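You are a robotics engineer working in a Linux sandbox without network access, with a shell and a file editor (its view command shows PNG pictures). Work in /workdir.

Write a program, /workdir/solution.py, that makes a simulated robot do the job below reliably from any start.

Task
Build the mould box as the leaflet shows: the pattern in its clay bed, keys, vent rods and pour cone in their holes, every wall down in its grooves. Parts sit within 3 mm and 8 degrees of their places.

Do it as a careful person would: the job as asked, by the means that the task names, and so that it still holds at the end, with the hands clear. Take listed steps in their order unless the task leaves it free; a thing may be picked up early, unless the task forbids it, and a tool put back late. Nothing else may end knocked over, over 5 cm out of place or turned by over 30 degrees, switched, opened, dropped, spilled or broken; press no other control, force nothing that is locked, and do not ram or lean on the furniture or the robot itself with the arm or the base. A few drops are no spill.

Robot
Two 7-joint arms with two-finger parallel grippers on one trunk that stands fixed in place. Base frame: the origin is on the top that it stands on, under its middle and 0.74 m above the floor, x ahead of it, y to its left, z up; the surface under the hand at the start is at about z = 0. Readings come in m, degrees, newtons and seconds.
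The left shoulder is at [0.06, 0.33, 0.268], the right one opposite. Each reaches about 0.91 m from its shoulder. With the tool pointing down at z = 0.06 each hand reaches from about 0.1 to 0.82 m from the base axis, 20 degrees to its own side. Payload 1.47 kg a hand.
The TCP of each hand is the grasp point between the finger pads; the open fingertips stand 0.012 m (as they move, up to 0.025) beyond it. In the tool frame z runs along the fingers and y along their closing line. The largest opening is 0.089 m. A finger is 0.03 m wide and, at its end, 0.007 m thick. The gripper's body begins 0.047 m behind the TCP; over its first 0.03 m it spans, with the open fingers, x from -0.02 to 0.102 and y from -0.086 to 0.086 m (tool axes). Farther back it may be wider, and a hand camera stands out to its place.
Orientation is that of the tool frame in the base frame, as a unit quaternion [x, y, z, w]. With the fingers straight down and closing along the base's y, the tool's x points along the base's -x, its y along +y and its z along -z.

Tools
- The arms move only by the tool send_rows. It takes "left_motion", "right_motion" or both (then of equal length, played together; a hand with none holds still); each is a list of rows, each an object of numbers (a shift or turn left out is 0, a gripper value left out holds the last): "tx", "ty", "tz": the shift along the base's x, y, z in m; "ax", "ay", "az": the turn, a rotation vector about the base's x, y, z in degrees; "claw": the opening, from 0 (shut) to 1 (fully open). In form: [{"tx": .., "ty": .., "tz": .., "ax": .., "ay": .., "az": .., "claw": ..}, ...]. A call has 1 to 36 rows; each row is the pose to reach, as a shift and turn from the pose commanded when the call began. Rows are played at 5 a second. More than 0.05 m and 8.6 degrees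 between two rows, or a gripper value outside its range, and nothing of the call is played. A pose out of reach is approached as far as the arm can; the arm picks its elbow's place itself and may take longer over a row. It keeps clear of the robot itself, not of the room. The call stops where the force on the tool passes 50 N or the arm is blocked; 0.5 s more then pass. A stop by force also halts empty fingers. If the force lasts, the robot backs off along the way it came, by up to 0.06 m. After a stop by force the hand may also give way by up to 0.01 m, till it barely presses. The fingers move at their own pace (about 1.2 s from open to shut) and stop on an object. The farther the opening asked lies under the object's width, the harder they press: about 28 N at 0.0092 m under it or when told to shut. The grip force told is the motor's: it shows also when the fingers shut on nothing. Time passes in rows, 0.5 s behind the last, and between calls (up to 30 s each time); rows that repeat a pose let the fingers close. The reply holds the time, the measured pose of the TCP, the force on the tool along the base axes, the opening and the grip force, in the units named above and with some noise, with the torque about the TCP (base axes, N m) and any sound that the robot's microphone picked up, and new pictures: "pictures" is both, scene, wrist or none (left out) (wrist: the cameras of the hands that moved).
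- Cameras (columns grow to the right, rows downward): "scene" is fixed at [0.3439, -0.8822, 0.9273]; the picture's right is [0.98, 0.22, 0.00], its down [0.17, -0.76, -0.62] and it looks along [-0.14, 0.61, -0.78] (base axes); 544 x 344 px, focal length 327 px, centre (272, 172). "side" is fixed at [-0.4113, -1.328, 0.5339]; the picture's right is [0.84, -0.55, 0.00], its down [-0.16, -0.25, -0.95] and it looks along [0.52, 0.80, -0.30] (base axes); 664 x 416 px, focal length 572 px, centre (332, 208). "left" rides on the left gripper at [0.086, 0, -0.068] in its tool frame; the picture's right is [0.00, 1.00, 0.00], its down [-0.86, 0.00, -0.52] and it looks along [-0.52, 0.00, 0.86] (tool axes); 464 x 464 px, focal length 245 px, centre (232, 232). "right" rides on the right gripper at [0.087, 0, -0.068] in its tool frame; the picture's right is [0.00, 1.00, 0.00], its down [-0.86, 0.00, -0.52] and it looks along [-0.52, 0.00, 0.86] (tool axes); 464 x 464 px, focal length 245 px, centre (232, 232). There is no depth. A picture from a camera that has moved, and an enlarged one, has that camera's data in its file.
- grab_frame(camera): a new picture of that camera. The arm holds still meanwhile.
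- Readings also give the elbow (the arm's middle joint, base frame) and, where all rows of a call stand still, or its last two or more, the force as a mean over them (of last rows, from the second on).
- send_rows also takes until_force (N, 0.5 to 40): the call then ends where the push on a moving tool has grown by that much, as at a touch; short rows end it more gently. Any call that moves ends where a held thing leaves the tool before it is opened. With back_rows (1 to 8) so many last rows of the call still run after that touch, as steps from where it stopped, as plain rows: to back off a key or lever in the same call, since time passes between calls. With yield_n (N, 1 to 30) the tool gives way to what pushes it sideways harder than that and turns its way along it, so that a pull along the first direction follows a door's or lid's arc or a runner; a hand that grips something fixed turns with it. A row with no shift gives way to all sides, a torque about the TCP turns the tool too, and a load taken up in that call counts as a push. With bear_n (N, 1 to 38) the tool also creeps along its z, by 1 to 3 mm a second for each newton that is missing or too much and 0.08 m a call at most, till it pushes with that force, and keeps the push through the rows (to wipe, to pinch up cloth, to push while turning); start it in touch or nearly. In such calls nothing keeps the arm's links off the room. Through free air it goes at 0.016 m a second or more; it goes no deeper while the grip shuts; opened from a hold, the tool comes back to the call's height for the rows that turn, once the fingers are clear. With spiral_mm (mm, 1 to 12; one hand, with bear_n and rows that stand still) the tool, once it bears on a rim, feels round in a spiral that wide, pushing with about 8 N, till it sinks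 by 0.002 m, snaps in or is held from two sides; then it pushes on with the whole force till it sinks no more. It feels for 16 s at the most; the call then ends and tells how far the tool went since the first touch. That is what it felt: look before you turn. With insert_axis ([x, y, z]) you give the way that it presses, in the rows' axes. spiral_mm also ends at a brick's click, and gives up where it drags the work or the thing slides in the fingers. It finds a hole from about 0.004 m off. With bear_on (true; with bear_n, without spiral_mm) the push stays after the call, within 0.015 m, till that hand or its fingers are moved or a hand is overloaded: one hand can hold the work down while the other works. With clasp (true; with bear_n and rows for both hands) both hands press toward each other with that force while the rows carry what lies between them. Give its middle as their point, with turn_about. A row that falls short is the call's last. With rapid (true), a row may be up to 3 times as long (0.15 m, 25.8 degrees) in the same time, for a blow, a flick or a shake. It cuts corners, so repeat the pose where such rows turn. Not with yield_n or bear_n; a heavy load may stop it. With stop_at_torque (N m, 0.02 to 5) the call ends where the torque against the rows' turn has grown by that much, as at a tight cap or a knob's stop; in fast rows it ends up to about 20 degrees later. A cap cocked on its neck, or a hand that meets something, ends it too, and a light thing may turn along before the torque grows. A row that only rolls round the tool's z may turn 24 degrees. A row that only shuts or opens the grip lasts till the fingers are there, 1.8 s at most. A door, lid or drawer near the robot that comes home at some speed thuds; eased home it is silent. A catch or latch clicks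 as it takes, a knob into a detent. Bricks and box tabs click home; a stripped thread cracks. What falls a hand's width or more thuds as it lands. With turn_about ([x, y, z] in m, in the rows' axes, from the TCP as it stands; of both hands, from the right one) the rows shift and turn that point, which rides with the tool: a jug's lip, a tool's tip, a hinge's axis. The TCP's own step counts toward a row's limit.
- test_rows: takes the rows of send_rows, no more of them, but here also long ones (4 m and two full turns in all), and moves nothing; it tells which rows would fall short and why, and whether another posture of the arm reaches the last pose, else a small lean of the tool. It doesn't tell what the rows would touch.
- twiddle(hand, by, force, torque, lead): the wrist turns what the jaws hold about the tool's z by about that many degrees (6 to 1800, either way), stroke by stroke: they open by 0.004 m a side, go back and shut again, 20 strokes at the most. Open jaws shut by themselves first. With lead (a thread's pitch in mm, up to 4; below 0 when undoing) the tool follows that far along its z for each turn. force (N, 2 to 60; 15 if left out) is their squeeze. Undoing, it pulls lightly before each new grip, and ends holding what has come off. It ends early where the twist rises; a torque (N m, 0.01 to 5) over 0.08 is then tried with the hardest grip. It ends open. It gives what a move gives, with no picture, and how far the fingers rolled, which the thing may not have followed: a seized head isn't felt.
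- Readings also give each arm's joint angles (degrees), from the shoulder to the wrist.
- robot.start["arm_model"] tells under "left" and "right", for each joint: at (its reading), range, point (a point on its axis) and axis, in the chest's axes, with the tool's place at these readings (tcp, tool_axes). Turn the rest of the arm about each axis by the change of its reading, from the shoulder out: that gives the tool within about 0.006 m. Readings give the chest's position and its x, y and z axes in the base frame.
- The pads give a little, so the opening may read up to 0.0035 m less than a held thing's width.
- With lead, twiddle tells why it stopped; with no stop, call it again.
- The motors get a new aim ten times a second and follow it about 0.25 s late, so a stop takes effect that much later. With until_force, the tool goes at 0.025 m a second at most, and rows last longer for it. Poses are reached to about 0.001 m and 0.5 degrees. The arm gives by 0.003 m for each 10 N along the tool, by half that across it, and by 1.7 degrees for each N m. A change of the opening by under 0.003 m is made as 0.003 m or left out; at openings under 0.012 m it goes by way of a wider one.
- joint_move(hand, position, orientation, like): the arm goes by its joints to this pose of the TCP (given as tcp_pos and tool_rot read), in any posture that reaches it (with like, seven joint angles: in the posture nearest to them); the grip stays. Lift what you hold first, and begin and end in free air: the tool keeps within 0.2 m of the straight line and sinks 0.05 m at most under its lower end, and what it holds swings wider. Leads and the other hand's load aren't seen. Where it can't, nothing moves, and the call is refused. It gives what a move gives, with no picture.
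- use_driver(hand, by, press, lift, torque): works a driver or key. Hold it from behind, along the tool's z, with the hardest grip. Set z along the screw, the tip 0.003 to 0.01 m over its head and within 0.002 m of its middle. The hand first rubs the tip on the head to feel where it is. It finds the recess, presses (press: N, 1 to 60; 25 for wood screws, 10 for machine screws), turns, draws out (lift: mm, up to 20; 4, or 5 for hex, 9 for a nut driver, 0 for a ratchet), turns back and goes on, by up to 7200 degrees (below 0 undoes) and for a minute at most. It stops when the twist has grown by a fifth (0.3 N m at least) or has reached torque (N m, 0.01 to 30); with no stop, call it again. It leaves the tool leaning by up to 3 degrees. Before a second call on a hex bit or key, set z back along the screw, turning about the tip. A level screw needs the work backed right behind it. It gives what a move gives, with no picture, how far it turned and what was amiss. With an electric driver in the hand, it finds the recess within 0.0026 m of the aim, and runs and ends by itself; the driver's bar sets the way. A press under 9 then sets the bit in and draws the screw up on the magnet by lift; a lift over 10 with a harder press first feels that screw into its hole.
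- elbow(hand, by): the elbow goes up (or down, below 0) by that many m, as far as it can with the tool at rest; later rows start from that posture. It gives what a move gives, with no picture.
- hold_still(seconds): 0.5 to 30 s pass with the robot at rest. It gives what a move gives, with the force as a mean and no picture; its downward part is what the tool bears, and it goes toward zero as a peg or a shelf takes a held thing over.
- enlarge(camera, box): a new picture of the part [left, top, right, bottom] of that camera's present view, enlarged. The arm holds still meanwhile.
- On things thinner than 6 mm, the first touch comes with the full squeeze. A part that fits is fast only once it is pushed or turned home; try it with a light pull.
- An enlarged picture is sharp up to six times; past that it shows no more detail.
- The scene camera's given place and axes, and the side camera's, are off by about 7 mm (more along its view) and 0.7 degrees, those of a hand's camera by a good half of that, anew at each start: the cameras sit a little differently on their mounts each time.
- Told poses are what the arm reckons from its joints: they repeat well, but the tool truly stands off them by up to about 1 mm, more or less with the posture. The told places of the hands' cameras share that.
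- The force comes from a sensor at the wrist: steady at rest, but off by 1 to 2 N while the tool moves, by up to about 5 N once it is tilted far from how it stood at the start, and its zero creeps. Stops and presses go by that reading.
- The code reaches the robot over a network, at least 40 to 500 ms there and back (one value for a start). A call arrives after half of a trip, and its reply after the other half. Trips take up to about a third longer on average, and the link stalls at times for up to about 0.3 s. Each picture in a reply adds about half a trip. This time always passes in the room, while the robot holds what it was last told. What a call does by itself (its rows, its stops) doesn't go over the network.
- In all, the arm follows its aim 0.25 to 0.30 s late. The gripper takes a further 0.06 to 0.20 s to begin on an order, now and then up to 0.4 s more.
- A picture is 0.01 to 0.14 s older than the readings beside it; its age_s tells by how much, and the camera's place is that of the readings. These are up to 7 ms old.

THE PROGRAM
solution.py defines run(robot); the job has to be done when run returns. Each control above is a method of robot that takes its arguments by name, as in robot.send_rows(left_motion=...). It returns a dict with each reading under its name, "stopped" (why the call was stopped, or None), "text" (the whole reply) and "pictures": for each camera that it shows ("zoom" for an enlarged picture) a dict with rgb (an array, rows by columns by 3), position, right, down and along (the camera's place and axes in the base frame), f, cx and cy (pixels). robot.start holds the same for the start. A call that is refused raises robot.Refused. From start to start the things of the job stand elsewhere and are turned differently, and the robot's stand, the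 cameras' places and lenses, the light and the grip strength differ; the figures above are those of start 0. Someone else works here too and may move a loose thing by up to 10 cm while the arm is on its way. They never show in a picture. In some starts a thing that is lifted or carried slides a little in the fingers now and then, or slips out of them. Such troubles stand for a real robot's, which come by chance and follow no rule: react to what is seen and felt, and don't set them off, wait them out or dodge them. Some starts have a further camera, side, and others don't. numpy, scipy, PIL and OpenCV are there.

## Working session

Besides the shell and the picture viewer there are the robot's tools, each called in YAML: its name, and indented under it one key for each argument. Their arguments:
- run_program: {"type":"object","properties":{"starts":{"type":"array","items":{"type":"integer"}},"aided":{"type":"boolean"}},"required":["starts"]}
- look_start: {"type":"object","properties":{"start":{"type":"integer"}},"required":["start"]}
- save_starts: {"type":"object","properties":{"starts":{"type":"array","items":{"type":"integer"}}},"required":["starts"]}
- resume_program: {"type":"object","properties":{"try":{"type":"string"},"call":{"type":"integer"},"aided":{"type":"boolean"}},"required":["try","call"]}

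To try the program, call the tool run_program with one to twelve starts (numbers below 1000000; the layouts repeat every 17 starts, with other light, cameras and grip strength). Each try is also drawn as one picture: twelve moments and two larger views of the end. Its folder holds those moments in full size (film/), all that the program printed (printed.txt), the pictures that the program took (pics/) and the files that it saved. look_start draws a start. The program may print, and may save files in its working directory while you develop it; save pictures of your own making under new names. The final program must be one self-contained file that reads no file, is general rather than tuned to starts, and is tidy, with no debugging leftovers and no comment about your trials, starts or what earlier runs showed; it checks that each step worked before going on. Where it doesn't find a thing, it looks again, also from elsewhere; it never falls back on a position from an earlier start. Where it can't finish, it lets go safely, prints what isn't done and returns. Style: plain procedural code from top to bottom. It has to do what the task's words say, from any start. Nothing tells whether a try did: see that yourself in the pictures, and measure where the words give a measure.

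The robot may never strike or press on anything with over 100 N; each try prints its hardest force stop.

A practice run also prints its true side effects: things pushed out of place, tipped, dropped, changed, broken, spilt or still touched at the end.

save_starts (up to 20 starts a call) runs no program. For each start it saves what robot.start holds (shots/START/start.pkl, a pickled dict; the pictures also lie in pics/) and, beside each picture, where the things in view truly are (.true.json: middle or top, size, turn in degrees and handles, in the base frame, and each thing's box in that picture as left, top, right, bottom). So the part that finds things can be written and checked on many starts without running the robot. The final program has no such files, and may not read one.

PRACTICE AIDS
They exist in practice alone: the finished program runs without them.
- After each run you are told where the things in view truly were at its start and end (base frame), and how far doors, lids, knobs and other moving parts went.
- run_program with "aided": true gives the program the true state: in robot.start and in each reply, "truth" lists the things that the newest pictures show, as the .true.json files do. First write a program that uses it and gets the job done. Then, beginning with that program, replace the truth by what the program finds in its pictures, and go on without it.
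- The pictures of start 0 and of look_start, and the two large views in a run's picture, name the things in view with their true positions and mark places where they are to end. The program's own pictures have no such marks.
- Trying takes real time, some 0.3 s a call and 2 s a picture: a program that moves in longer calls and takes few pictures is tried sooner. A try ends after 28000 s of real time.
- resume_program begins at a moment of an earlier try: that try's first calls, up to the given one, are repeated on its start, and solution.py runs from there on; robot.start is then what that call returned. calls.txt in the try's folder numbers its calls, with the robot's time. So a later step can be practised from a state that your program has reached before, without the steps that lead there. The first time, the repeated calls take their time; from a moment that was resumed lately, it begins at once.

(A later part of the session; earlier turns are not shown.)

```bash
cd /workdir && cat src/g_plan.py
```

```text
# ---------------------------------------------------------------- choosing grips

# Ways to hold a part: the tool's tilts from the part's z (degrees); the height of a point on the part's axis, how far
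# it lies from the fingertips and from the pads' middle line toward the part's top (mm); a cost.
# The costly ones are for parts that have fallen over.
GRIPS = {
    "pattern": [((90,), 49, 7, 0, 0), ((90,), 49, 2.5, 0, 3), ((45,), 45, 0, 6, 4)],
    "key": [((0,), 19, 5.5, 0, 0), ((20, 35), 19, 4, -9, 0), ((35,), 17, 0, 8, 4), ((45,), 17, 0, 6.7, 4),
            ((55,), 17, 0, 4.5, 4), ((90,), 17, 6, 0, 4), ((125, 135), 16.5, 0, 0, 4), ((180,), 16, 4, 0, 4)],
    "rod": [((0, 20, 35), 49, 20, 0, 0), ((0, 20, 35), 49, 11, 0, 1), ((35, 45, 55), 46, 0, 12.5, 4),
            ((90,), 30, 2.5, 0, 4)],
    "cone": [((0, 20, 35), 53, 20, 0, 0), ((0, 20, 35), 53, 8, 0, 1), ((25, 35, 45), 40, 0, 0, 4),
             ((80,), 48, 9, 0, 4), ((125, 135), 52, 0, 9, 4), ((180,), 45, 10, 0, 4)],
    "post": [((0, 20, 35), 77, 20, 0, 0), ((0, 20, 35), 77, 11, 0, 1), ((35, 45, 55), 62, 0, 0, 4),
             ((90,), 44, 9, 0, 4), ((90,), 44, -8, 0, 6)],
    "short wall": [((0, 20, 35), 61, 12, 0, 0)],
    "long wall": [((0, 20, 35), 61, 12, 0, 0)],
}
HOVER = 0.035
# Where the hands meet to pass on a wall, and how far off the wall's middle the second one takes it.
MEETING = np.array([0.36, 0.0, 0.22])
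TAKEN_AT = 0.028


def surface_points(pieces):
    points = []
    for piece in pieces:
        axes = [np.linspace(low, high, int((high - low) / CELL) + 2) for low, high in zip(piece.min(0), piece.max(0))]
        lattice = np.stack(np.meshgrid(*axes), -1).reshape(-1, 3)
        planes = ConvexHull(piece).equations
        height = (lattice @ planes[:, :3].T + planes[:, 3]).max(1)
        points += [piece, lattice[(height < 1e-6) & (height > -0.7 * CELL)]]
    return np.vstack(points)


@functools.lru_cache(None)
def surface_of(kind):
    return surface_points(BOARD_SHAPE if kind == "board" else PARTS[kind]["shape"])


def fixture_points(heights):
    """Points on the fixtures of a height map, and on the robot's own bases and mast."""
    for centre, radius, height in [(SHOULDER[hand][:2], 0.064, 0.012) for hand in HANDS] + [((0, 0), 0.05, 0.3)]:
        heights = np.maximum(heights, height * (np.linalg.norm(GRID - centre, axis=2) < radius))
    points = [np.c_[GRID[heights > 0], heights[heights > 0]]]
    for level in np.arange(0.006, 0.3, 0.012):
        rim = (heights > level) & ~ndimage.binary_erosion(heights > level)
        points.append(np.c_[GRID[rim], np.full(rim.sum(), level)])
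    return np.vstack(points)


def seat_of(job, place):
    return job["board"] @ place["pose"]


def known_parts(job, but=None):
    """Kind and pose of each part that lies about or is built in, except the thing or place but."""
    return ([(thing["kind"], thing["pose"]) for thing in job["things"] if thing is not but]
            + [(place["kind"], seat_of(job, place)) for place in job["places"] if place["filled"] and place is not but])


def obstacles_for(job, thing):
    """Points on all that stands about besides this thing: those of the board, and the rest."""
    rest = [apply(pose, surface_of(kind)) for kind, pose in known_parts(job, thing)]
    return apply(job["board"], surface_of("board")), np.vstack(rest + [job["fixtures"]])


def crowding(obstacles, pose, openings):
    """The cost of a hand's nearness to things; infinite where it would touch them or the table."""
    boxes = [piece for opening in openings for piece in hand_boxes(opening)]
    lowest = apply(pose, np.array(boxes))[..., 2].min(1)
    if lowest.min() < -0.002 or lowest[len(finger_boxes(0)):len(hand_boxes(0))].min() < 0.004:
        return np.inf
    board, rest = (clearance(points, pose, boxes) for points in obstacles)
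    if min(board, rest) < 0.0005:
        return np.inf
    return 4 * (1 - rest / 0.012) ** 3 + (1 - board / 0.012) ** 3


def strain(job, hand, pose):
    """The cost of a pose for an arm; infinite where it can hardly be reached."""
    wrist = pose[:3, 3] - 0.24 * pose[:3, 2]
    if wrist[2] < 0.14 or abs(pose[2, 1]) > 0.5:
        return np.inf
    _, bearing, _, turn, tilt = around_base(hand, pose)
    reach, apart = (np.hypot(*(wrist - SHOULDER[arm])[:2]) for arm in (hand, other(hand)))
    if not 0.155 < reach < 0.74 or apart < 0.17 or abs(turn) > 150 or abs(bearing) > 125:
        return np.inf
    limits = [ramp(reach, 0.25, 0.18), ramp(reach, 0.6, 0.74), ramp(apart, 0.25, 0.17), ramp(abs(turn), 95, 150),
              ramp(-SIDE[hand] * bearing, 45, 70)]
    failures = sum(is_near(pose, failed, 0.04, 20) + 0.4 * (is_near(pose, failed, 0.04, 180) and pose[:3, 2] @ failed[:3, 2] > 0.97)
                   for arm, failed in job["failed"] if arm == hand)
    return 3 * np.square(limits).sum() + abs(turn) / 300 + abs(tilt) / 15 + 10 * abs(pose[2, 1]) + 4 * failures


def is_upright(pose):
    return pose[2, 2] > 0.999


def is_plumb(pose):
    return abs(pose[2, 2]) > 0.999


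def turned(pose, turns):
    return [pose @ pose_of(turn=(0, 0, turn)) for turn in turns]


def alike_poses(kind, pose):
    """The poses that such a part can't be told apart in."""
    if kind in ROUND and is_plumb(pose):
        return turned(pose, range(0, 360, 15))
    if kind in ROUND:
        pose = pose_along(kind, apply(pose, [0, 0, PARTS[kind]["bulk"]]), pose[:3, 2])
    poses = turned(pose, (0,) if kind == "post" else (0, 180))
    if kind not in HEADED and not is_upright(pose):
        axis = unit(np.array([1, kind == "post", 0], float))
        poses += [alike @ pose_of((0, 0, PARTS[kind]["length"]), 180 * axis) for alike in poses]
    return poses


def grips_for(kind):
    """Ways in which the hand may hold a part: the tool's pose in the part's frame, the width held and a cost."""
    width, grips = PARTS[kind]["width"], []
    sides = (0, 90, 180, 270) if kind == "post" else (0,)
    alongs = (0, 26, -26) if kind in WALLS else (0,)
    for tilts, height, depth, offset, cost in GRIPS[kind]:
        for tilt, side, along in itertools.product(np.union1d(tilts, np.negative(tilts)), sides, alongs):
            pads = pose_of((-np.sign(tilt) * offset * MM, 0, depth * MM - fingertip(width)))
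            grips.append(dict(pose=tool_pose((along * MM, 0, height * MM), side, tilt) @ pads, width=width,
                              cost=cost + abs(along) / 50))
    return grips


def long_axis(kind, pose):
    return pose[:3, 0 if kind in WALLS else 2]


def rough_grips(kind, pose, tilts=(0, 25, -25), offsets=(0, 11, 25, 45)):
    """Ways to get hold of a part from above just as it lies, at any turn and off the middle of the pads."""
    def contacts(local):
        between = local[np.abs(local[:, 0]) < 0.015]
        return np.array([between[side * between[:, 1] >= (side * between[:, 1]).max() - 0.0005].mean(0)
                         for side in (-1, 1)]) if len(between) > 8 else np.full((2, 3), np.nan)

    points, grips = apply(pose, surface_of(kind)), []
    for turn, tilt, offset in itertools.product(range(0, 360, 15), tilts, np.union1d(offsets, np.negative(offsets))):
        tool = tool_pose(apply(pose, [0, 0, PARTS[kind]["bulk"]]), heading(long_axis(kind, pose)) + turn, tilt)
        tool = tool @ pose_of((offset * MM, 0, 0))
        widest = contacts(apply(inverse(tool), points))
        width = widest[1, 1] - widest[0, 1]
        if not 0.8 * PARTS[kind]["width"] < width < 0.077:
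            continue
        tool = tool @ pose_of((0, widest[:, 1].mean(), widest[:, 2].max() + 0.006 - fingertip(width)))
        tool = shifted(tool, UP * max(0.0, 0.0005 - apply(tool, np.vstack(finger_boxes(width)))[:, 2].min()))
        local = apply(inverse(tool), points)
        across = np.diff(contacts(local[local[:, 2] < fingertip(width) - 0.002]), axis=0)[0]
        if across[1] > width - 0.001 and clearance(points, tool, hand_boxes(width + 0.006)) > 0.001:
            grips.append(dict(pose=inverse(pose) @ tool, width=width,
                              cost=abs(offset) / 15 + 12 * np.hypot(*across[::2]) / width + 30 * width))
    return grips


def open_seats(job, thing):
    """The open places as targets for a part. A post has to stand before its grooves can be seen."""
    kind = thing["kind"]
    return [dict(place=place, pose=pose, depth=place["depth"], cost=0.0) for place in job["places"]
            if place["kind"] == kind and not place["filled"] and (kind != "post" or is_upright(thing["pose"]))
            for pose in alike_poses(kind, seat_of(job, place))]


def standing_at(kind, spot):
    """The poses in which a part may be stood on a spot of the table."""
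    return [] if kind == "pattern" else turned(pose_of((*spot[:2], 0)), range(0, 360, 30))


def lying_at(kind, spot):
    """The poses in which a part may be laid on a spot of the table: along or across the way to an arm's base."""
    height, slope = next(rest for rest in PARTS[kind]["rests"][::-1] if rest[1] % 180)
    axes = [(pose_of(turn=(0, 0, heading(spot - SHOULDER[hand][:2]) + side)) @ pose_of(turn=(0, slope, 0)))[:3, 2]
            for hand, side in itertools.product(HANDS, range(0, 360, 90))]
    return [pose for axis in axes for pose in turned(pose_along(kind, (*spot, height * MM), axis), (0, 180))]


def as_it_lies(kind, pose, point, headings):
    """The poses of a part that keeps its slope, with its middle over a point and its lowest end at that height."""
    level = shifted(pose, -np.r_[middle(kind, pose)[:2], lowest_point(kind, pose)])
    return [pose_of(point, (0, 0, toward - heading(long_axis(kind, pose)))) @ level for toward in headings]


def on_table(poses, cost, **memory):
    return [dict(place=None, pose=pose, depth=0.0, cost=cost, memory=dict(memory)) for pose in poses]


def free_spots(job, thing, roughly=False):
    """Targets on the table where a part can be set down, to be gripped anew or by the other hand."""
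    def clear(poses, gap):
        return [pose for pose in poses if nearest.query(apply(pose, surface_of(kind)[::5])[:, :2])[0].min() > gap]

    kind, nearest = thing["kind"], KDTree(np.vstack(obstacles_for(job, thing))[:, :2])
    spots = np.array(list(itertools.product(np.arange(0.14, 0.47, 0.04), np.arange(-0.48, 0.5, 0.04))))
    room = nearest.query(spots)[0]
    costs = [3 * ramp(free, 0.11, 0.04) + 3 * np.linalg.norm(spot - job["board"][:2, 3])
             + sum(min(strain(job, hand, tool_pose((*spot, 0.05), heading(spot - SHOULDER[hand][:2]))), 3) for hand in HANDS)
             for spot, free in zip(spots, room)]
    targets = []
    for index in [index for index in np.argsort(costs) if room[index] > 0.04][:20]:
        if roughly:
            poses = as_it_lies(kind, thing["pose"], (*spots[index], 0), range(0, 360, 30))
            targets += on_table(clear(poses, 0.03), costs[index], leads_on=True)
            continue
        targets += on_table(clear(standing_at(kind, spots[index]), 0.02), costs[index])
        if kind == "pattern" or not is_upright(thing["pose"]) and kind not in WALLS:
            targets += on_table(clear(lying_at(kind, spots[index]), 0.03), costs[index] + 12)
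    return targets


def leads_on(job, thing, target):
    """Whether a part that is set down at a target can be taken on from there: to its place, or onto its foot."""
    if target["place"]:
        return True
    if "leads_on" not in target["memory"]:
        kind, moved = thing["kind"], dict(thing, pose=target["pose"])
        later = dict(job, things=[moved if another is thing else another for another in job["things"]])
        onward = open_seats(later, moved)
        if not is_upright(moved["pose"]):
            onward += on_table(standing_at(kind, middle(kind, moved["pose"])), 0.0)
        target["memory"]["leads_on"] = choose_plan(later, moved, grips_for(kind), onward, in_earnest=False) is not None
    return target["memory"]["leads_on"]


def lowest_tip(tool, width):
    return apply(tool, np.vstack(finger_boxes(width)))[:, 2].min()


def release_gap(target, tool, width):
    """How far above its seat a part has to be let go so that the fingertips stay over the clay."""
    return max(0.0, CLAY_TOP + 0.001 - lowest_tip(tool, width)) if target["place"] else 0.0


def hover_over(kind, pick):
    """The pose over a pick from which the hand looks at the part and comes down."""
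    top = np.vstack(placed_shape(kind, pick["pose"]))[:, 2].max()
    return shifted(pick["tool"], UP * (top + HOVER - lowest_tip(pick["tool"], pick["width"])))


def weigh_pick(pick, obstacles):
    """Adds the cost of the room that the fingers have at a pick, and chooses how far they open."""
    openings = [(min(pick["width"] + play, FULL_OPENING), extra) for play, extra in ((0.012, 0), (0.006, 1.5))]
    cost, pick["opening"] = min((crowding(obstacles, pick["tool"], [opening]) + extra, opening) for opening, extra in openings)
    pick["cost"] += cost


def weigh_put(put, obstacles):
    """Adds the cost of the room that the fingers have at a target."""
    put["gap"] = release_gap(put, put["tool"], put["width"])
    put["cost"] += np.inf if put["gap"] > 0.45 * put["depth"] else 100 * put["gap"] + crowding(
        obstacles, shifted(put["tool"], UP * put["gap"]), [put["width"], put["width"] + 0.006])


def way_to(job, hand, start, put, wrist=None):
    """The poses from start over a target, and down to a little under it."""
    over_target = shifted(put["tool"], UP * (put["depth"] + HOVER))
    return route(job, hand, start, over_target, wrist) + straight(over_target, shifted(put["tool"], -0.012 * UP), 0.02)


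def out_of_reach(job, hand, kind, pick, put):
    """Asks the robot about the way to a pick and on to a target; returns the end that it can't reach, or None."""
    park(job, other(hand))
    over_part = hover_over(kind, pick)
    fetch = route_from_here(job, hand, over_part) + straight(over_part, shifted(pick["tool"], -0.008 * UP), 0.02)
    if in_reach(job, hand, fetch + [over_part] + way_to(job, hand, over_part, put), pick["opening"]):
        return None
    return put if in_reach(job, hand, fetch, pick["opening"]) else pick


def cheapest_first(ends):
    return sorted((end for end in ends if end["cost"] < np.inf), key=lambda end: end["cost"])


def ends_for(job, hand, grip, ends):
    """Picks or puts: these ends of a way, each with the tool's pose for that grip and the arm's strain there."""
    return cheapest_first(dict(end, tool=end["pose"] @ grip["pose"], width=grip["width"],
                               cost=end["cost"] + strain(job, hand, end["pose"] @ grip["pose"])) for end in ends)


def choose_plan(job, thing, grips, targets, in_earnest=True):
    """The cheapest way to take a part to one of these targets, or None. In earnest, the robot is asked about it."""
    kind, obstacles, refusals = thing["kind"], obstacles_for(job, thing), 0
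    sources = [dict(pose=pose, cost=0.0) for pose in alike_poses(kind, thing["pose"])]
    ways = [dict(hand=hand, grip=grip, cost=grip["cost"] + 0.4 * (hand != job["working"]),
                 picks=ends_for(job, hand, grip, sources), puts=None) for hand in HANDS for grip in grips]
    while refusals < 60:
        ways = [way for way in ways if way["picks"] and way["puts"] != []]
        if not ways:
            break
        way = min(ways, key=lambda way: way["cost"] + sum(ends[0]["cost"] for ends in (way["picks"], way["puts"]) if ends))
        hand, pick, put, changed = way["hand"], way["picks"][0], way["puts"] and way["puts"][0], [way]
        if "opening" not in pick:
            weigh_pick(pick, obstacles)
        elif put is None:
            way["puts"] = ends_for(job, hand, way["grip"], targets)
        elif "gap" not in put:
            weigh_put(put, obstacles)
        elif in_earnest and not leads_on(job, thing, put):
            put["cost"] = np.inf
        else:
            refused = out_of_reach(job, hand, kind, pick, put) if in_earnest else None
            if refused is None:
                return dict(hand=hand, thing=thing, pick=pick, put=put, cost=way["cost"] + pick["cost"] + put["cost"])
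            refusals, changed = refusals + 1, [way for way in ways if way["hand"] == hand]
            for end in [end for way in changed for end in way["picks"] + (way["puts"] or [])]:
                if is_near(end["tool"], refused["tool"], 0.03, 17):
                    end["cost"] = np.inf
        for way in changed:
            way.update(picks=cheapest_first(way["picks"]), puts=way["puts"] and cheapest_first(way["puts"]))
    return None


def choose_put(job, targets):
    """The cheapest of these targets that the part in the hand can be taken to, or None."""
    load = job["load"]
    hand, obstacles = load["hand"], obstacles_for(job, None)
    puts = ends_for(job, hand, dict(pose=inverse(load["held"]), width=load["width"]), targets)[:60]
    for put in puts:
        weigh_put(put, obstacles)
    wrist = job["now"][hand + "_joint angles"][6]
    return next((put for put in cheapest_first(puts)[:20] if in_reach(job, hand, way_to(job, hand, job["aim"][hand], put, wrist))), None)


def plan_for(job, thing):
    """A way to take a part to its place; else to a free spot, or to the other hand, to be gripped anew; or None.

    A wall that lies flat is taken by its edges, and the other hand takes it from there by its faces.
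    """
    kind = thing["kind"]
    pose = thing["pose"] = alike_poses(kind, thing["pose"])[0]
    plan = choose_plan(job, thing, grips_for(kind), open_seats(job, thing))
    if plan is None:
        plan = choose_plan(job, thing, grips_for(kind), free_spots(job, thing))
    if plan is None and kind in WALLS and abs(pose[2, 1]) > 0.995:
        meetings = on_table(as_it_lies(kind, pose, MEETING, (0, 180)), 0.0, leads_on=True, meeting=True)
        plan = choose_plan(job, thing, rough_grips(kind, pose, (0,), (11, 25)), meetings)
    return plan or choose_plan(job, thing, rough_grips(kind, pose), free_spots(job, thing, roughly=True))
```

```bash
cd /workdir && cat src/h_job.py
```

```text
# ---------------------------------------------------------------- looking the table over

STATIONS = [(70, 0.37), (30, 0.37), (-10, 0.37), (-42, 0.37), (-68, 0.37), (-35, 0.55), (5, 0.53)]
PATIENCE = 8


def begin(robot):
    """All that the program knows about the robot and the work."""
    job = dict(robot=robot, now={}, mount={hand: np.eye(4) for hand in HANDS}, cast={hand: np.zeros(2) for hand in HANDS},
               calibrated=set(), surveys=0, board=None, things=[], fixtures=np.zeros((0, 3)), working=None, load=None,
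               failed=[], setbacks=collections.Counter())
    note(job, robot.start)
    job["aim"] = {hand: measured(job, hand) for hand in HANDS}
    job["bracket"] = {hand: inverse(told_pose(robot.grab_frame(camera=hand)["pictures"][hand])) @ job["aim"][hand]
                      for hand in HANDS}
    job["places"] = [dict(kind=kind, pose=pose_of(np.array(foot) * MM, turn), depth=depth * MM, filled=False)
                     for kind, foot, turn, depth in PLACES]
    return job


def open_count(job, kind):
    return sum(place["kind"] == kind and not place["filled"] for place in job["places"])


def pieces_of(parts):
    return [piece for kind, pose in parts for piece in placed_shape(kind, pose)]


def go_to_look(job, hand, poses):
    """Takes the open hand to the first of these poses that is free and in reach; returns whether there was one."""
    park(job, other(hand))
    for pose in poses:
        if (clearance(job["fixtures"], pose, hand_boxes(FULL_OPENING)) > 0.01
                and in_reach(job, hand, route_from_here(job, hand, pose), FULL_OPENING)):
            travel(job, hand, pose, FULL_OPENING)
            return True
    return False


def look_from_stations(job, hand):
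    """Shots of the whole table from high up; each survey takes them from other places."""
    turn, outward = (-90, -50, -120)[job["surveys"] % 3], (0, 0.04, -0.05)[job["surveys"] % 3]
    return [look(job, hand) for bearing, radius in STATIONS
            if go_to_look(job, hand, [station(hand, bearing, radius + outward, turn=turn), station(hand, bearing)])]


def look_around(job, hand, point, size=None, back=0.05):
    """Close shots of a point, each with the wrist turned differently; with a size, enlarged ones as well.

    The hand stands back from the point by so much, which makes the camera look at it more from the side.
    """
    offset, side, shots = point - SHOULDER[hand], SIDE[hand], []
    radius, bearing = np.clip(np.hypot(*offset[:2]), 0.25, 0.58), max(side * heading(offset), -58)
    for turn in (-110, 0, 110):
        poses = [station(hand, bearing, radius, height, turn, 0) for height in (0.2, 0.28)]
        if go_to_look(job, hand, [shifted(pose, by * pose[:3, 0]) for pose in poses for by in (back, -0.04)]):
            shots.append(look(job, hand))
            if size:
                shots.append(look_closer(job, shots[-1], point + size * np.vstack([np.eye(3), -np.eye(3)])))
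    return shots


def nearer_hand(point):
    return min(HANDS, key=lambda hand: abs(np.hypot(*(point - SHOULDER[hand])[:2]) - 0.35))


def board_features(job, shot, hidden=()):
    """What shows where the board is: its clay, its plate and its posts, as far as other parts leave them free."""
    parts = known_parts(job)
    usable = shot["free"] & ~covered(shot, pieces_of(parts + list(hidden)), 1.0)
    clay = [apply(job["board"], piece) for piece in BOARD_SHAPE[1:]]
    features = [(shot, usable, clay_edges, "green"),
                (shot, usable & ~covered(shot, clay, 1.0), outline_of(BOARD_SHAPE[:1]), "dark")]
    usable = shot["free"] & ~covered(shot, pieces_of([part for part in parts if part[0] in WALLS] + list(hidden)), 1.0)
    for place in job["places"]:
        if place["kind"] == "post" and place["filled"]:
            upper = apply(place["pose"], box((-12.9, 12.9), (-12.9, 12.9), (14, 88)))
            features.append((shot, usable, outline_of([upper]), "orange"))
    return features


def locate_board(job, shots):
    """Finds the board from the green of its clay, or again where it was."""
    guesses, fits = board_guesses(shots), []
    if job["board"] is not None:
        guesses = [job["board"]] + [guess for guess in guesses if guess[:3, 0] @ job["board"][:3, 0] > 0]
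    for guess in guesses:
        features = [feature for shot in best_views(shots, guess[:3, 3], 3, 0.08)
                    for feature in board_features(dict(job, board=guess), shot)]
        fits.append(fit_pose(features, guess, guess, level_spread(0.01, 5), 0.008))
    pose, score = max(fits, key=lambda fit: fit[1] + 0.1 * (fit is fits[0]) * (job["board"] is not None), default=(None, 0))
    DEV('locate', scores=np.array([fit[1] for fit in fits]).round(2))  #dev
    if score < 0.35:
        raise Trouble("the board is not to be seen")
    job["board"] = pose


def check_board(job, shots, hidden=(), near=None):
    """Corrects the board's pose from close shots; with near, only from what lies around that point."""
    def around(outline):
        def part(shot, pose):
            points, normals = outline(shot, pose)
            keep = np.linalg.norm((apply(pose, points) - near)[:, :2], axis=1) < 0.125
            return points[keep], normals[keep]

        return outline if near is None else part

    features = [(shot, usable, around(outline), colour) for view in shots
                for shot, usable, outline, colour in board_features(job, view, hidden)]
    pose, score = fit_pose(features, job["board"], job["board"], level_spread(0.001, 0.4), 0.003)
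    DEV('board', shots=shots, before=job["board"], pose=pose, score=score, hidden=hidden, near=near)  #dev
    if score < 0.4:
        raise Trouble("the board is not where it was")
    job["board"] = pose


def with_grooves(shots, pose):
    """A standing post's pose, turned so that its grooves lie where the shots show notches in its top."""
    def tone(shot, side, points):
        return np.log(sample(shot["rgb"], project(shot, apply(side, [(x * MM, y * MM, 0.088) for x, y in points]))) + 8)

    def notch(shot, side):
        face = np.median(tone(shot, side, [(0, 0), (3, 0), (9, 8), (9, -8), (3, 5), (3, -5)]), axis=0)
        return np.linalg.norm(tone(shot, side, itertools.product((8, 9.5, 11), (-1.8, 0, 1.8))) - face, axis=1).mean()

    sides, shots = turned(pose, (0, 90, 180, 270)), best_views(shots, apply(pose, [0, 0, 0.088]), 3, 0.013) or shots
    notches = [np.median([notch(shot, side) for shot in shots]) for side in sides]
    DEV('notches', values=np.round(notches, 2).astype(float))  #dev
    return sides[np.minimum(notches, np.roll(notches, -1)).argmax()]


def seen_in(job, shots, place):
    """The pose of the part that the shots show in a place; None if there is none. What is unclear is as believed."""
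    kind, seat, believed = place["kind"], seat_of(job, place), place["filled"]
    others = pieces_of(part for part in known_parts(job, place) if kind not in WALLS or part[0] != "post")
    shots = [dict(shot, free=shot["free"] & ~covered(shot, others, 1.0)) for shot in shots]
    outline = higher_than(CLAY_TOP + (-0.001 if kind == "pattern" else 0.004), part_outline(kind))
    if sum(sample(shot["free"], project(shot, apply(seat, outline(shot, seat)[0]))).mean() for shot in shots) < 0.3:
        DEV('unseen', kind=kind)  #dev
        return seat if believed else None
    coloured = overlap(shots, kind, shifted(seat, UP * 0.5 * place["depth"] * (kind == "post")))
    if not believed and coloured < 0.08:
        return None
    features = [(shot, shot["free"], outline, PARTS[kind]["colour"]) for shot in shots]
    lifts = np.arange(0, place["depth"] + 0.002, 0.004)
    pose, score = fit_height(features, seat, pose_of(middle(kind, seat)), lifts, margin=0.3 if believed else 0.1)
    DEV('inspect', shots=shots if len(shots) == 1 else [], kind=kind, before=seat, pose=pose, score=score, coloured=coloured)  #dev
    if score < 0.5:
        return seat if believed and (score > 0.35 or coloured > 0.3) else None
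    return with_grooves(shots, pose) if kind == "post" and open_count(job, "short wall") == 2 else pose


def sits_right(job, place, pose, slack=0.003):
    seat = seat_of(job, place)
    return pose is not None and pose[2, 3] - seat[2, 3] < slack and is_near(pose, seat, 2 * slack, 6)


def inspect(job, shots, places):
    """Sees whether these places hold their parts. A part that stands proud of its place counts as a loose one."""
    for place in places:
        pose = seen_in(job, shots, place)
        place["filled"] = sits_right(job, place, pose, 0.005 if place["filled"] else 0.003)
        if pose is not None and not place["filled"]:
            plumb = min(turned(seat_of(job, place), (0, 90, 180, 270)), key=lambda side: gap_between(side, pose)[1])
            job["things"].append(dict(kind=place["kind"], pose=shifted(plumb, pose[:3, 3] - plumb[:3, 3]), studied=True))
            DEV('proud', kind=place["kind"])  #dev


def take_stock(job, shots, allowed):
    """Adds the parts that are not accounted for to the loose things, as far as the shots show them in allowed space."""
    searches = [(kind, find_coloured) for kind in PARTS if kind not in WALLS]
    searches += [(kind, find) for find in (find_standing, find_fallen) for kind in WALLS[::-1]]
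    before = len(job["things"])
    for kind, find in searches:
        missing = open_count(job, kind) - sum(thing["kind"] == kind for thing in job["things"])
        if missing <= 0:
            continue
        known = pieces_of(part for part in known_parts(job) if PARTS[part[0]]["colour"] == PARTS[kind]["colour"])
        fresh = [dict(shot, counts=~covered(shot, known, 0.01 * shot["f"])) for shot in shots]
        for pose in find(fresh, kind, missing, allowed):
            seated = [place for place in job["places"] if place["kind"] == kind and not place["filled"]
                      and sits_right(job, place, with_grooves(shots, pose) if kind == "post"
                                     else nearest_alike(kind, pose, seat_of(job, place)))]
            if seated:
                seated[0]["filled"] = True
            else:
                job["things"].append(dict(kind=kind, pose=pose, studied=False))
    return job["things"][before:]


def survey(job):
    """Looks the whole table over: the board, what is built in, what lies about, and what is in the way."""
    for hand in sorted(HANDS, key=lambda hand: -SIDE[hand] * measured(job, hand)[1, 3]):
        park(job, hand)
    job["things"] = []
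    job["surveys"] += 1
    far = {hand: look_from_stations(job, hand) for hand in HANDS}
    if not all(far.values()):
        raise Trouble("a hand can't look at the table")
    for hand in set(HANDS) - job["calibrated"]:
        job["cast"][hand][:] = table_cast(far[hand])
    locate_board(job, far["left"] + far["right"])
    close = []
    for hand in HANDS[::-1]:
        own = look_around(job, hand, job["board"][:3, 3], back=0.05 if hand in job["calibrated"] else -0.04)
        if hand not in job["calibrated"]:
            score = calibrate(job, hand, far[hand], own) if len(own) > 1 else 0.0
            DEV('calibrated', hand=hand, score=score, views=len(own), mount=np.r_[job["mount"][hand][:3, 3] / MM, turn_of(job["mount"][hand])].round(1))  #dev
            if score < 0.6:
                raise Trouble("the board does not look as expected")
            job["calibrated"].add(hand)
        close += own
    shots = far["left"] + far["right"] + close
    DEV('stations', shots=shots, board=job["board"])  #dev
    check_board(job, close)
    inspect(job, close, job["places"])
    job["heights"] = find_fixtures(shots, job["board"])
    job["fixtures"] = fixture_points(job["heights"])
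    take_stock(job, shots, job["heights"] < 0.03)
    DEV('survey')  #dev


def study(job, thing):
    """Looks at a part from close by and from several sides, and notes what is truly there."""
    point, length = middle(thing["kind"], thing["pose"]), np.ptp(surface_of(thing["kind"]), axis=0).max()
    job["things"] = [another for another in job["things"] if another is not thing]
    shots = look_around(job, nearer_hand(point), point, length / 2 + 0.03)
    near = np.linalg.norm(GRID - point[:2], axis=2) < length / 2 + 0.12
    found = take_stock(job, shots, near & (job["heights"] < 0.03)) if shots else []
    DEV('study', shots=shots, kind=thing["kind"], before=thing["pose"], found=found)  #dev
    if not found:
        raise Trouble(f"the {thing['kind']} is not where it was")
    for new in found:
        new["studied"] = np.linalg.norm(middle(new["kind"], new["pose"]) - point) < 0.03


# ---------------------------------------------------------------- picking a part up

def check_thing(job, hand, thing):
    """Looks at a part from where the hand is and corrects its pose; returns whether it is as expected."""
    kind, shot = thing["kind"], look(job, hand)
    turning = 0 if kind in ROUND and is_plumb(thing["pose"]) else 10
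    pose, score = fit_part([shot], kind, thing["pose"], level_spread(0.006, turning), 0.006)
    DEV('check', shots=[shot], kind=kind, before=thing["pose"], pose=pose, score=score)  #dev
    if score < (0.4 if thing["studied"] else 0.62):
        return False
    thing["pose"] = with_grooves([shot], pose) if kind == "post" and is_upright(pose) else pose
    return True


def nearest_alike(kind, pose, like):
    """Of the poses that a part can't be told apart in, the one nearest to like."""
    if kind in ROUND and is_plumb(pose):
        return shifted(like, pose[:3, 3] - like[:3, 3])
    return min(alike_poses(kind, pose), key=lambda alike: gap_between(alike, like)[1])


def is_as_supplied(thing):
    """Whether a part stands as it was laid out, rather than as it has fallen."""
    kind, pose = thing["kind"], thing["pose"]
    height, slope = PARTS[kind]["rests"][0]
    return (abs(apply(pose, [0, 0, PARTS[kind]["bulk"]])[2] - height * MM) < 0.001
            and abs(pose[2, 2] - np.cos(np.radians(slope))) < 0.001)


def next_plan(job, kind):
    """A plan for a part of this kind; those nearest to the board go first."""
    for thing in [thing for thing in job["things"] if thing["kind"] == kind]:
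        if not is_as_supplied(thing) and not thing["studied"]:
            study(job, thing)
    things = [thing for thing in job["things"] if thing["kind"] == kind]
    for thing in sorted(things, key=lambda thing: np.linalg.norm((middle(kind, thing["pose"]) - job["board"][:3, 3])[:2])):
        plan = plan_for(job, thing)
        if plan:
            return plan
    raise Trouble(f"there is no way to grip the {kind}" if things else f"the {kind} is not to be seen")


def approach(job, kind):
    """Brings a hand over a part of this kind, sees it there, and returns the plan for it."""
    for _ in range(10):
        plan = next_plan(job, kind)
        hand, thing, pick = plan["hand"], plan["thing"], plan["pick"]
        DEV('plan', kind=kind, plan=plan)  #dev
        travel(job, hand, hover_over(kind, pick), pick["opening"])
        if check_thing(job, hand, thing):
            pose = nearest_alike(kind, thing["pose"], pick["pose"])
            if is_near(pose, pick["pose"], 0.003, 5):
                pick.update(pose=pose, tool=pose @ inverse(pick["pose"]) @ pick["tool"])
                refused = out_of_reach(job, hand, kind, pick, plan["put"])
                if refused is None:
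                    return plan
                job["failed"].append((hand, refused["tool"]))
        elif thing["studied"]:
            raise Trouble(f"the {kind} is not where it was")
        else:
            study(job, thing)
    raise Trouble(f"the {kind} does not keep still")


def is_holding(job):
    load = job["load"]
    return load is not None and opening_of(job, load["hand"]) > min(load["width"], PARTS[load["kind"]]["width"]) - 0.0035


def take_hold(job, hand, kind, pick):
    """Brings the fingers round a part by feel and shuts them."""
    if feel(job, hand, pick["tool"], 5) and not is_near(measured(job, hand), pick["tool"], 0.004, 3):
        job["failed"].append((hand, pick["tool"]))
        raise Trouble(f"the fingers met something beside the {kind}")
    set_opening(job, hand, 0.0)
    off, width = inverse(measured(job, hand)) @ pick["tool"], opening_of(job, hand)
    DEV('gripped', hand=hand, change=off)  #dev
    if not min(pick["width"], PARTS[kind]["width"]) - 0.0035 < width < pick["width"] + 0.003:
        set_opening(job, hand, pick["opening"])
        job["failed"].append((hand, pick["tool"]))
        raise Trouble(f"the fingers missed the {kind}")
    held = pose_of(off[:3, 3] * (1, 0, 1), turn_of(off) * (0, 1, 0)) @ inverse(pick["tool"]) @ pick["pose"]
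    job["load"] = dict(hand=hand, kind=kind, held=held, width=width, origin=[])


def pick_up(job, plan):
    hand, kind, pick = plan["hand"], plan["thing"]["kind"], plan["pick"]
    move(job, hand, shifted(hover_over(kind, pick), UP * (0.008 - HOVER)))
    take_hold(job, hand, kind, pick)
    job["load"]["origin"] = [dict(place=None, pose=pick["pose"], depth=0.025, cost=-10.0)]
    job["things"] = [thing for thing in job["things"] if thing is not plan["thing"]]
    rise(job, hand, *((0.08, 0.02) if kind in WALLS else (0.03, 0.01)))


# ---------------------------------------------------------------- putting a part in its place

# Shifts along and across a wall (mm) and turns (degrees) that are tried when it meets the top of a post.
NUDGES = [(0, 0, 0), (0, 1.2, 0), (0, -1.2, 0), (0, 0, 0.8), (0, 0, -0.8), (1.5, 0, 0), (-1.5, 0, 0), (0, 2.4, 0), (0, -2.4, 0)]
SWINGING = ("pattern",) + WALLS


def load_as_thing(job):
    return dict(kind=job["load"]["kind"], pose=measured(job, job["load"]["hand"]) @ job["load"]["held"])


def fit_load(shot, kind, pose, pivot):
    """The pose of a held part that may have slid down or swung about the pivot between the pads; and how well it fits."""
    faces = [UP] * (kind in WALLS) + [shot["tool"][:3, 0]] * (kind not in ROUND)
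    features = [(shot, shot["free"] | True, outline, PARTS[kind]["colour"])
                for outline in [outline_of(PARTS[kind]["shape"])] + [face_of(kind, direction) for direction in faces]]
    swings = range(-16, 17, 4) if kind in SWINGING or not is_plumb(pose) else (0,)
    return fit_height(features, pose, pivot, -np.arange(0, 0.03, 0.004), swings)


def check_load(job):
    """Looks at the part in the hand, which may have slid or swung, and corrects its pose there; returns the shot."""
    load = job["load"]
    if not is_holding(job):
        raise Trouble(f"the {load['kind']} slipped out of the fingers")
    kind, shot = load["kind"], look(job, load["hand"])
    tool, pose = shot["tool"], shot["tool"] @ load["held"]
    close = look_closer(job, shot, np.vstack(pieces_of([(kind, pose), (kind, shifted(pose, -0.02 * UP))])))
    pivot = pose_of(apply(tool, [0, 0, 0.015]), (0, 0, heading(tool[:3, 1]) + 90))
    found, score = fit_load(close, kind, pose, pivot)
    DEV('held', shots=[close], kind=kind, before=pose, pose=found, score=score, pivot=pivot)  #dev
    if score > 0.4:
        load["held"] = inverse(tool) @ found
    return shot


def carry_over(job, target):
    """Carries the held part over a target and looks at both; returns the tool's pose that puts it there."""
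    load = job["load"]
    hand, kind = load["hand"], load["kind"]
    travel(job, hand, shifted(target["pose"] @ inverse(load["held"]), UP * (target["depth"] + HOVER)))
    shot = check_load(job)
    if target["place"]:
        seat = inverse(job["board"]) @ target["pose"]
        check_board(job, [shot], [(kind, shot["tool"] @ load["held"])], middle(kind, target["pose"]))
        target["pose"] = job["board"] @ seat
    home = target["pose"] @ inverse(load["held"])
    move(job, hand, shifted(home, UP * (target["depth"] + 0.01)))
    return home


def let_go(job, play=0.006):
    hand, job["load"] = job["load"]["hand"], None
    set_opening(job, hand, opening_of(job, hand) + play)
    rise(job, hand, 0.06, 0.02)


def put_down(job, target):
    """Sets the held part on the table, or back where it came from."""
    hand, kind, home = job["load"]["hand"], job["load"]["kind"], carry_over(job, target)
    feel(job, hand, shifted(home, -0.015 * UP), 4, 0.002)
    DEV('down', kind=kind, short=height_over(job, hand, home))  #dev
    let_go(job, 0.01)
    job["things"].append(dict(kind=kind, pose=target["pose"], studied=False))


def enter_bed(job, hand, target, home):
    """Dips the pattern's base into the bed, clear of the bed's end, and then brings it up against that end."""
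    along = target["pose"][:3, 2]
    for clear in (0.0025, 0.005, 0.0):
        move(job, hand, shifted(home, UP * (target["depth"] + 0.004) + along * clear))
        if not feel(job, hand, shifted(home, UP * 0.0135 + along * clear), 2, 0.001):
            met = feel(job, hand, shifted(home, UP * 0.0135 - along * 0.005), 2, 0.0005)
            DEV('bed', clear=clear, met=met, along=float((measured(job, hand) - home)[:3, 3] @ along))  #dev
            return shifted(home, (measured(job, hand) - home)[:3, 3] * (1, 1, 0)) if met else None
    return None


def level_wall(job, hand, target, home):
    """Presses a wall's foot on the tops of its posts, beside the grooves; returns how high the hand then stands.

    This sets a wall level that has swung in the fingers by less than the camera can tell.
    """
    beside = shifted(home, 0.0075 * unit((job["board"] - target["pose"])[:3, 3] * (1, 1, 0)) + UP * target["depth"])
    move(job, hand, shifted(beside, 0.01 * UP))
    met = feel(job, hand, shifted(beside, -0.014 * UP), 18, 0.001)
    height = height_over(job, hand, beside) if met else 0.0
    DEV('level', met=met, height=height, force=np.array(job["now"][hand + "_ft_force"]))  #dev
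    move(job, hand, shifted(beside, UP * (height + 0.004)))
    return height


def enter_grooves(job, hand, target, home):
    """Dips a wall's ends into their grooves with a light touch, a little aside each time that one meets a post."""
    home = shifted(home, UP * level_wall(job, hand, target, home))
    for along, across, turn in NUDGES:
        tool = target["pose"] @ pose_of((along * MM, across * MM, 0), (0, 0, turn)) @ inverse(target["pose"]) @ home
        move(job, hand, shifted(tool, UP * (target["depth"] + 0.004)))
        if not feel(job, hand, shifted(tool, UP * (target["depth"] - 0.006)), 2, 0.001):
            return tool
        DEV('nudge', short=height_over(job, hand, home))  #dev
    return None


def lower_in(job, target):
    """Lowers the held part into its place by feel; returns how far it stays short of where it can be let go."""
    hand, kind, home = job["load"]["hand"], job["load"]["kind"], carry_over(job, target)
    if kind in SWINGING:
        home = (enter_grooves if kind in WALLS else enter_bed)(job, hand, target, home)
    if home is None:
        return np.inf
    gap = release_gap(target, home, job["load"]["width"])
    met = feel(job, hand, shifted(home, UP * (gap or -0.006)), *((2.5, 0.001) if kind == "pattern" else (8,)))
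    DEV('put', hand=hand, kind=kind, home=home, gap=gap)  #dev
    if kind == "pattern" and met and height_over(job, hand, home) > 0.003:
        return np.inf
    if kind not in SWINGING and height_over(job, hand, home) > gap + 0.002:
        send(job, hand, [job["aim"][hand]] * 10, bear_n=12, spiral_mm=3, insert_axis=[0, 0, -1])
        DEV('spiral', hand=hand, kind=kind, home=home, gap=gap)  #dev
    return height_over(job, hand, home) - gap


def put_in(job, target):
    """Puts the held part in its place, lets go and sees that it sits right."""
    hand, kind, place = job["load"]["hand"], job["load"]["kind"], target["place"]
    for _ in range(3):
        short = lower_in(job, target)
        if short < min(place["depth"] - 0.008, 0.012):
            break
        DEV('again')  #dev
    else:
        job["failed"].append((hand, target["tool"]))
        raise Trouble(f"the {kind} does not go in")
    let_go(job)
    place["filled"] = short < 0.002
    if not (place["filled"] and sits_right(job, place, seen_in(job, [look(job, hand)], place))):
        job["setbacks"][kind] += 0.5
        inspect(job, look_around(job, hand, middle(kind, target["pose"])), [place])
        DEV('doubt', filled=place["filled"])  #dev
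        if sum(thing["kind"] == kind for thing in job["things"]) < open_count(job, kind):
            raise Trouble(f"the {kind} is not in its place")
    if place["filled"]:
        job["setbacks"][kind] = 0


def hand_over(job, meeting):
    """Passes a wall that is held by its edges to the other hand, and returns the target to take it to.

    Each hand leans by 45 degrees toward its own side, so that they stand at right angles to each other.
    """
    giver, kind = job["load"]["hand"], job["load"]["kind"]
    taker = other(giver)
    aside = {hand: tool_pose(MEETING + (0, 0.2 * SIDE[hand], 0.04), 0) for hand in HANDS}
    travel(job, giver, meeting["tool"])
    check_load(job)
    move(job, giver, pose_of(MEETING, (-45 * SIDE[giver], 0, 0)) @ shifted(meeting["tool"], -MEETING))
    wall = max(alike_poses(kind, load_as_thing(job)["pose"]), key=lambda pose: pose[0, 0] + pose[2, 2])
    along = -np.sign((inverse(wall) @ measured(job, giver))[0, 3]) * TAKEN_AT
    pick = dict(pose=wall, width=0.006, opening=0.026, tool=wall @ tool_pose((along, 0, 0.049 + fingertip(0.006)), 0))
    follow(job, taker, route_from_here(job, taker, aside[taker]), pick["opening"])
    move(job, taker, pick["tool"] @ pose_of((0, 0, -0.06)))
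    move(job, taker, pick["tool"] @ pose_of((0, 0, -0.03)))
    take_hold(job, taker, kind, pick)
    set_opening(job, giver, FULL_OPENING)
    move(job, giver, job["aim"][giver] @ pose_of((0, 0, -0.06)), step=0.02)
    move(job, giver, shifted(meeting["tool"], (aside[giver] - meeting["tool"])[:3, 3]))
    move(job, taker, aside[taker])
    park(job, giver)
    thing = load_as_thing(job)
    target = choose_put(job, open_seats(job, thing)) or choose_put(job, free_spots(job, thing))
    DEV('handed', found=target is not None)  #dev
    if target is None:
        raise Trouble(f"there is nowhere to take the {kind}")
    return target


# ---------------------------------------------------------------- the job

def transfer(job, kind):
    """Takes one part of this kind to its place, or to where it can be gripped better."""
    plan = approach(job, kind)
    pick_up(job, plan)
    target = hand_over(job, plan["put"]) if plan["put"].get("memory", {}).get("meeting") else plan["put"]
    if target["place"]:
        put_in(job, target)
    else:
        job["setbacks"][kind] += 0.5
        put_down(job, target)


def clear_hands(job):
    """After a step has failed: puts what is still held back or on a free spot, else down below; lifts the hands."""
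    troubles = (Trouble, job["robot"].Refused)
    if is_holding(job):
        with contextlib.suppress(*troubles):
            thing = load_as_thing(job)
            target = choose_put(job, job["load"]["origin"] + free_spots(job, thing) + free_spots(job, thing, roughly=True))
            if target:
                put_down(job, target)
    if is_holding(job):
        hand = job["load"]["hand"]
        with contextlib.suppress(*troubles):
            feel(job, hand, shifted(job["aim"][hand], -job["aim"][hand][2, 3] * UP), 5)
        with contextlib.suppress(*troubles):
            let_go(job)
    job["load"] = None
    for hand in HANDS:
        with contextlib.suppress(*troubles):
            rise(job, hand, max(0.0, 0.2 - measured(job, hand)[2, 3]), 0.025)


def next_kind(job):
    """The first kind in the leaflet's order that is still wanted, or None. Walls need all the posts.

    A kind that keeps failing waits for the others, which may be in its way.
    """
    wanted = [kind for kind in PARTS if open_count(job, kind) and job["setbacks"][kind] < PATIENCE
              and not (kind in WALLS and open_count(job, "post"))]
    return min(wanted, key=lambda kind: (kind in WALLS, job["setbacks"][kind] >= PATIENCE / 2), default=None)


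def check_work(job):
    """Looks the box over from several sides; returns whether nothing more can be done."""
    centre = job["board"][:3, 3]
    shots = look_around(job, job["working"], centre)
    check_board(job, shots)
    inspect(job, shots, job["places"])
    DEV('final', shots=shots)  #dev
    if next_kind(job):
        raise Trouble(f"a {next_kind(job)} does not sit right")


def run(robot):
    job = begin(robot)
    DEV('begin', job=job)  #dev
    step = "survey"
    while step and job["setbacks"][step] < PATIENCE and job["setbacks"]["all"] < 3 * PATIENCE:
        try:
            if step == "survey":
                survey(job)
            elif step == "check":
                check_work(job)
            else:
                transfer(job, step)
            step = None if step == "check" else next_kind(job) or "check"
        except (Trouble, robot.Refused) as trouble:
            print(f"{step}: {trouble}; looking again")
            DEV('trouble', text=f"{step}: {trouble}")  #dev
            job["setbacks"].update((step, "all"))
            clear_hands(job)
            step = "survey"
    for hand in HANDS:
        with contextlib.suppress(Trouble, robot.Refused):
            park(job, hand)
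    left = [f"{open_count(job, kind)} x {kind}" for kind in PARTS if open_count(job, kind)]
    print("Not in place: " + ", ".join(left) if left else "The mould box is built.")
```

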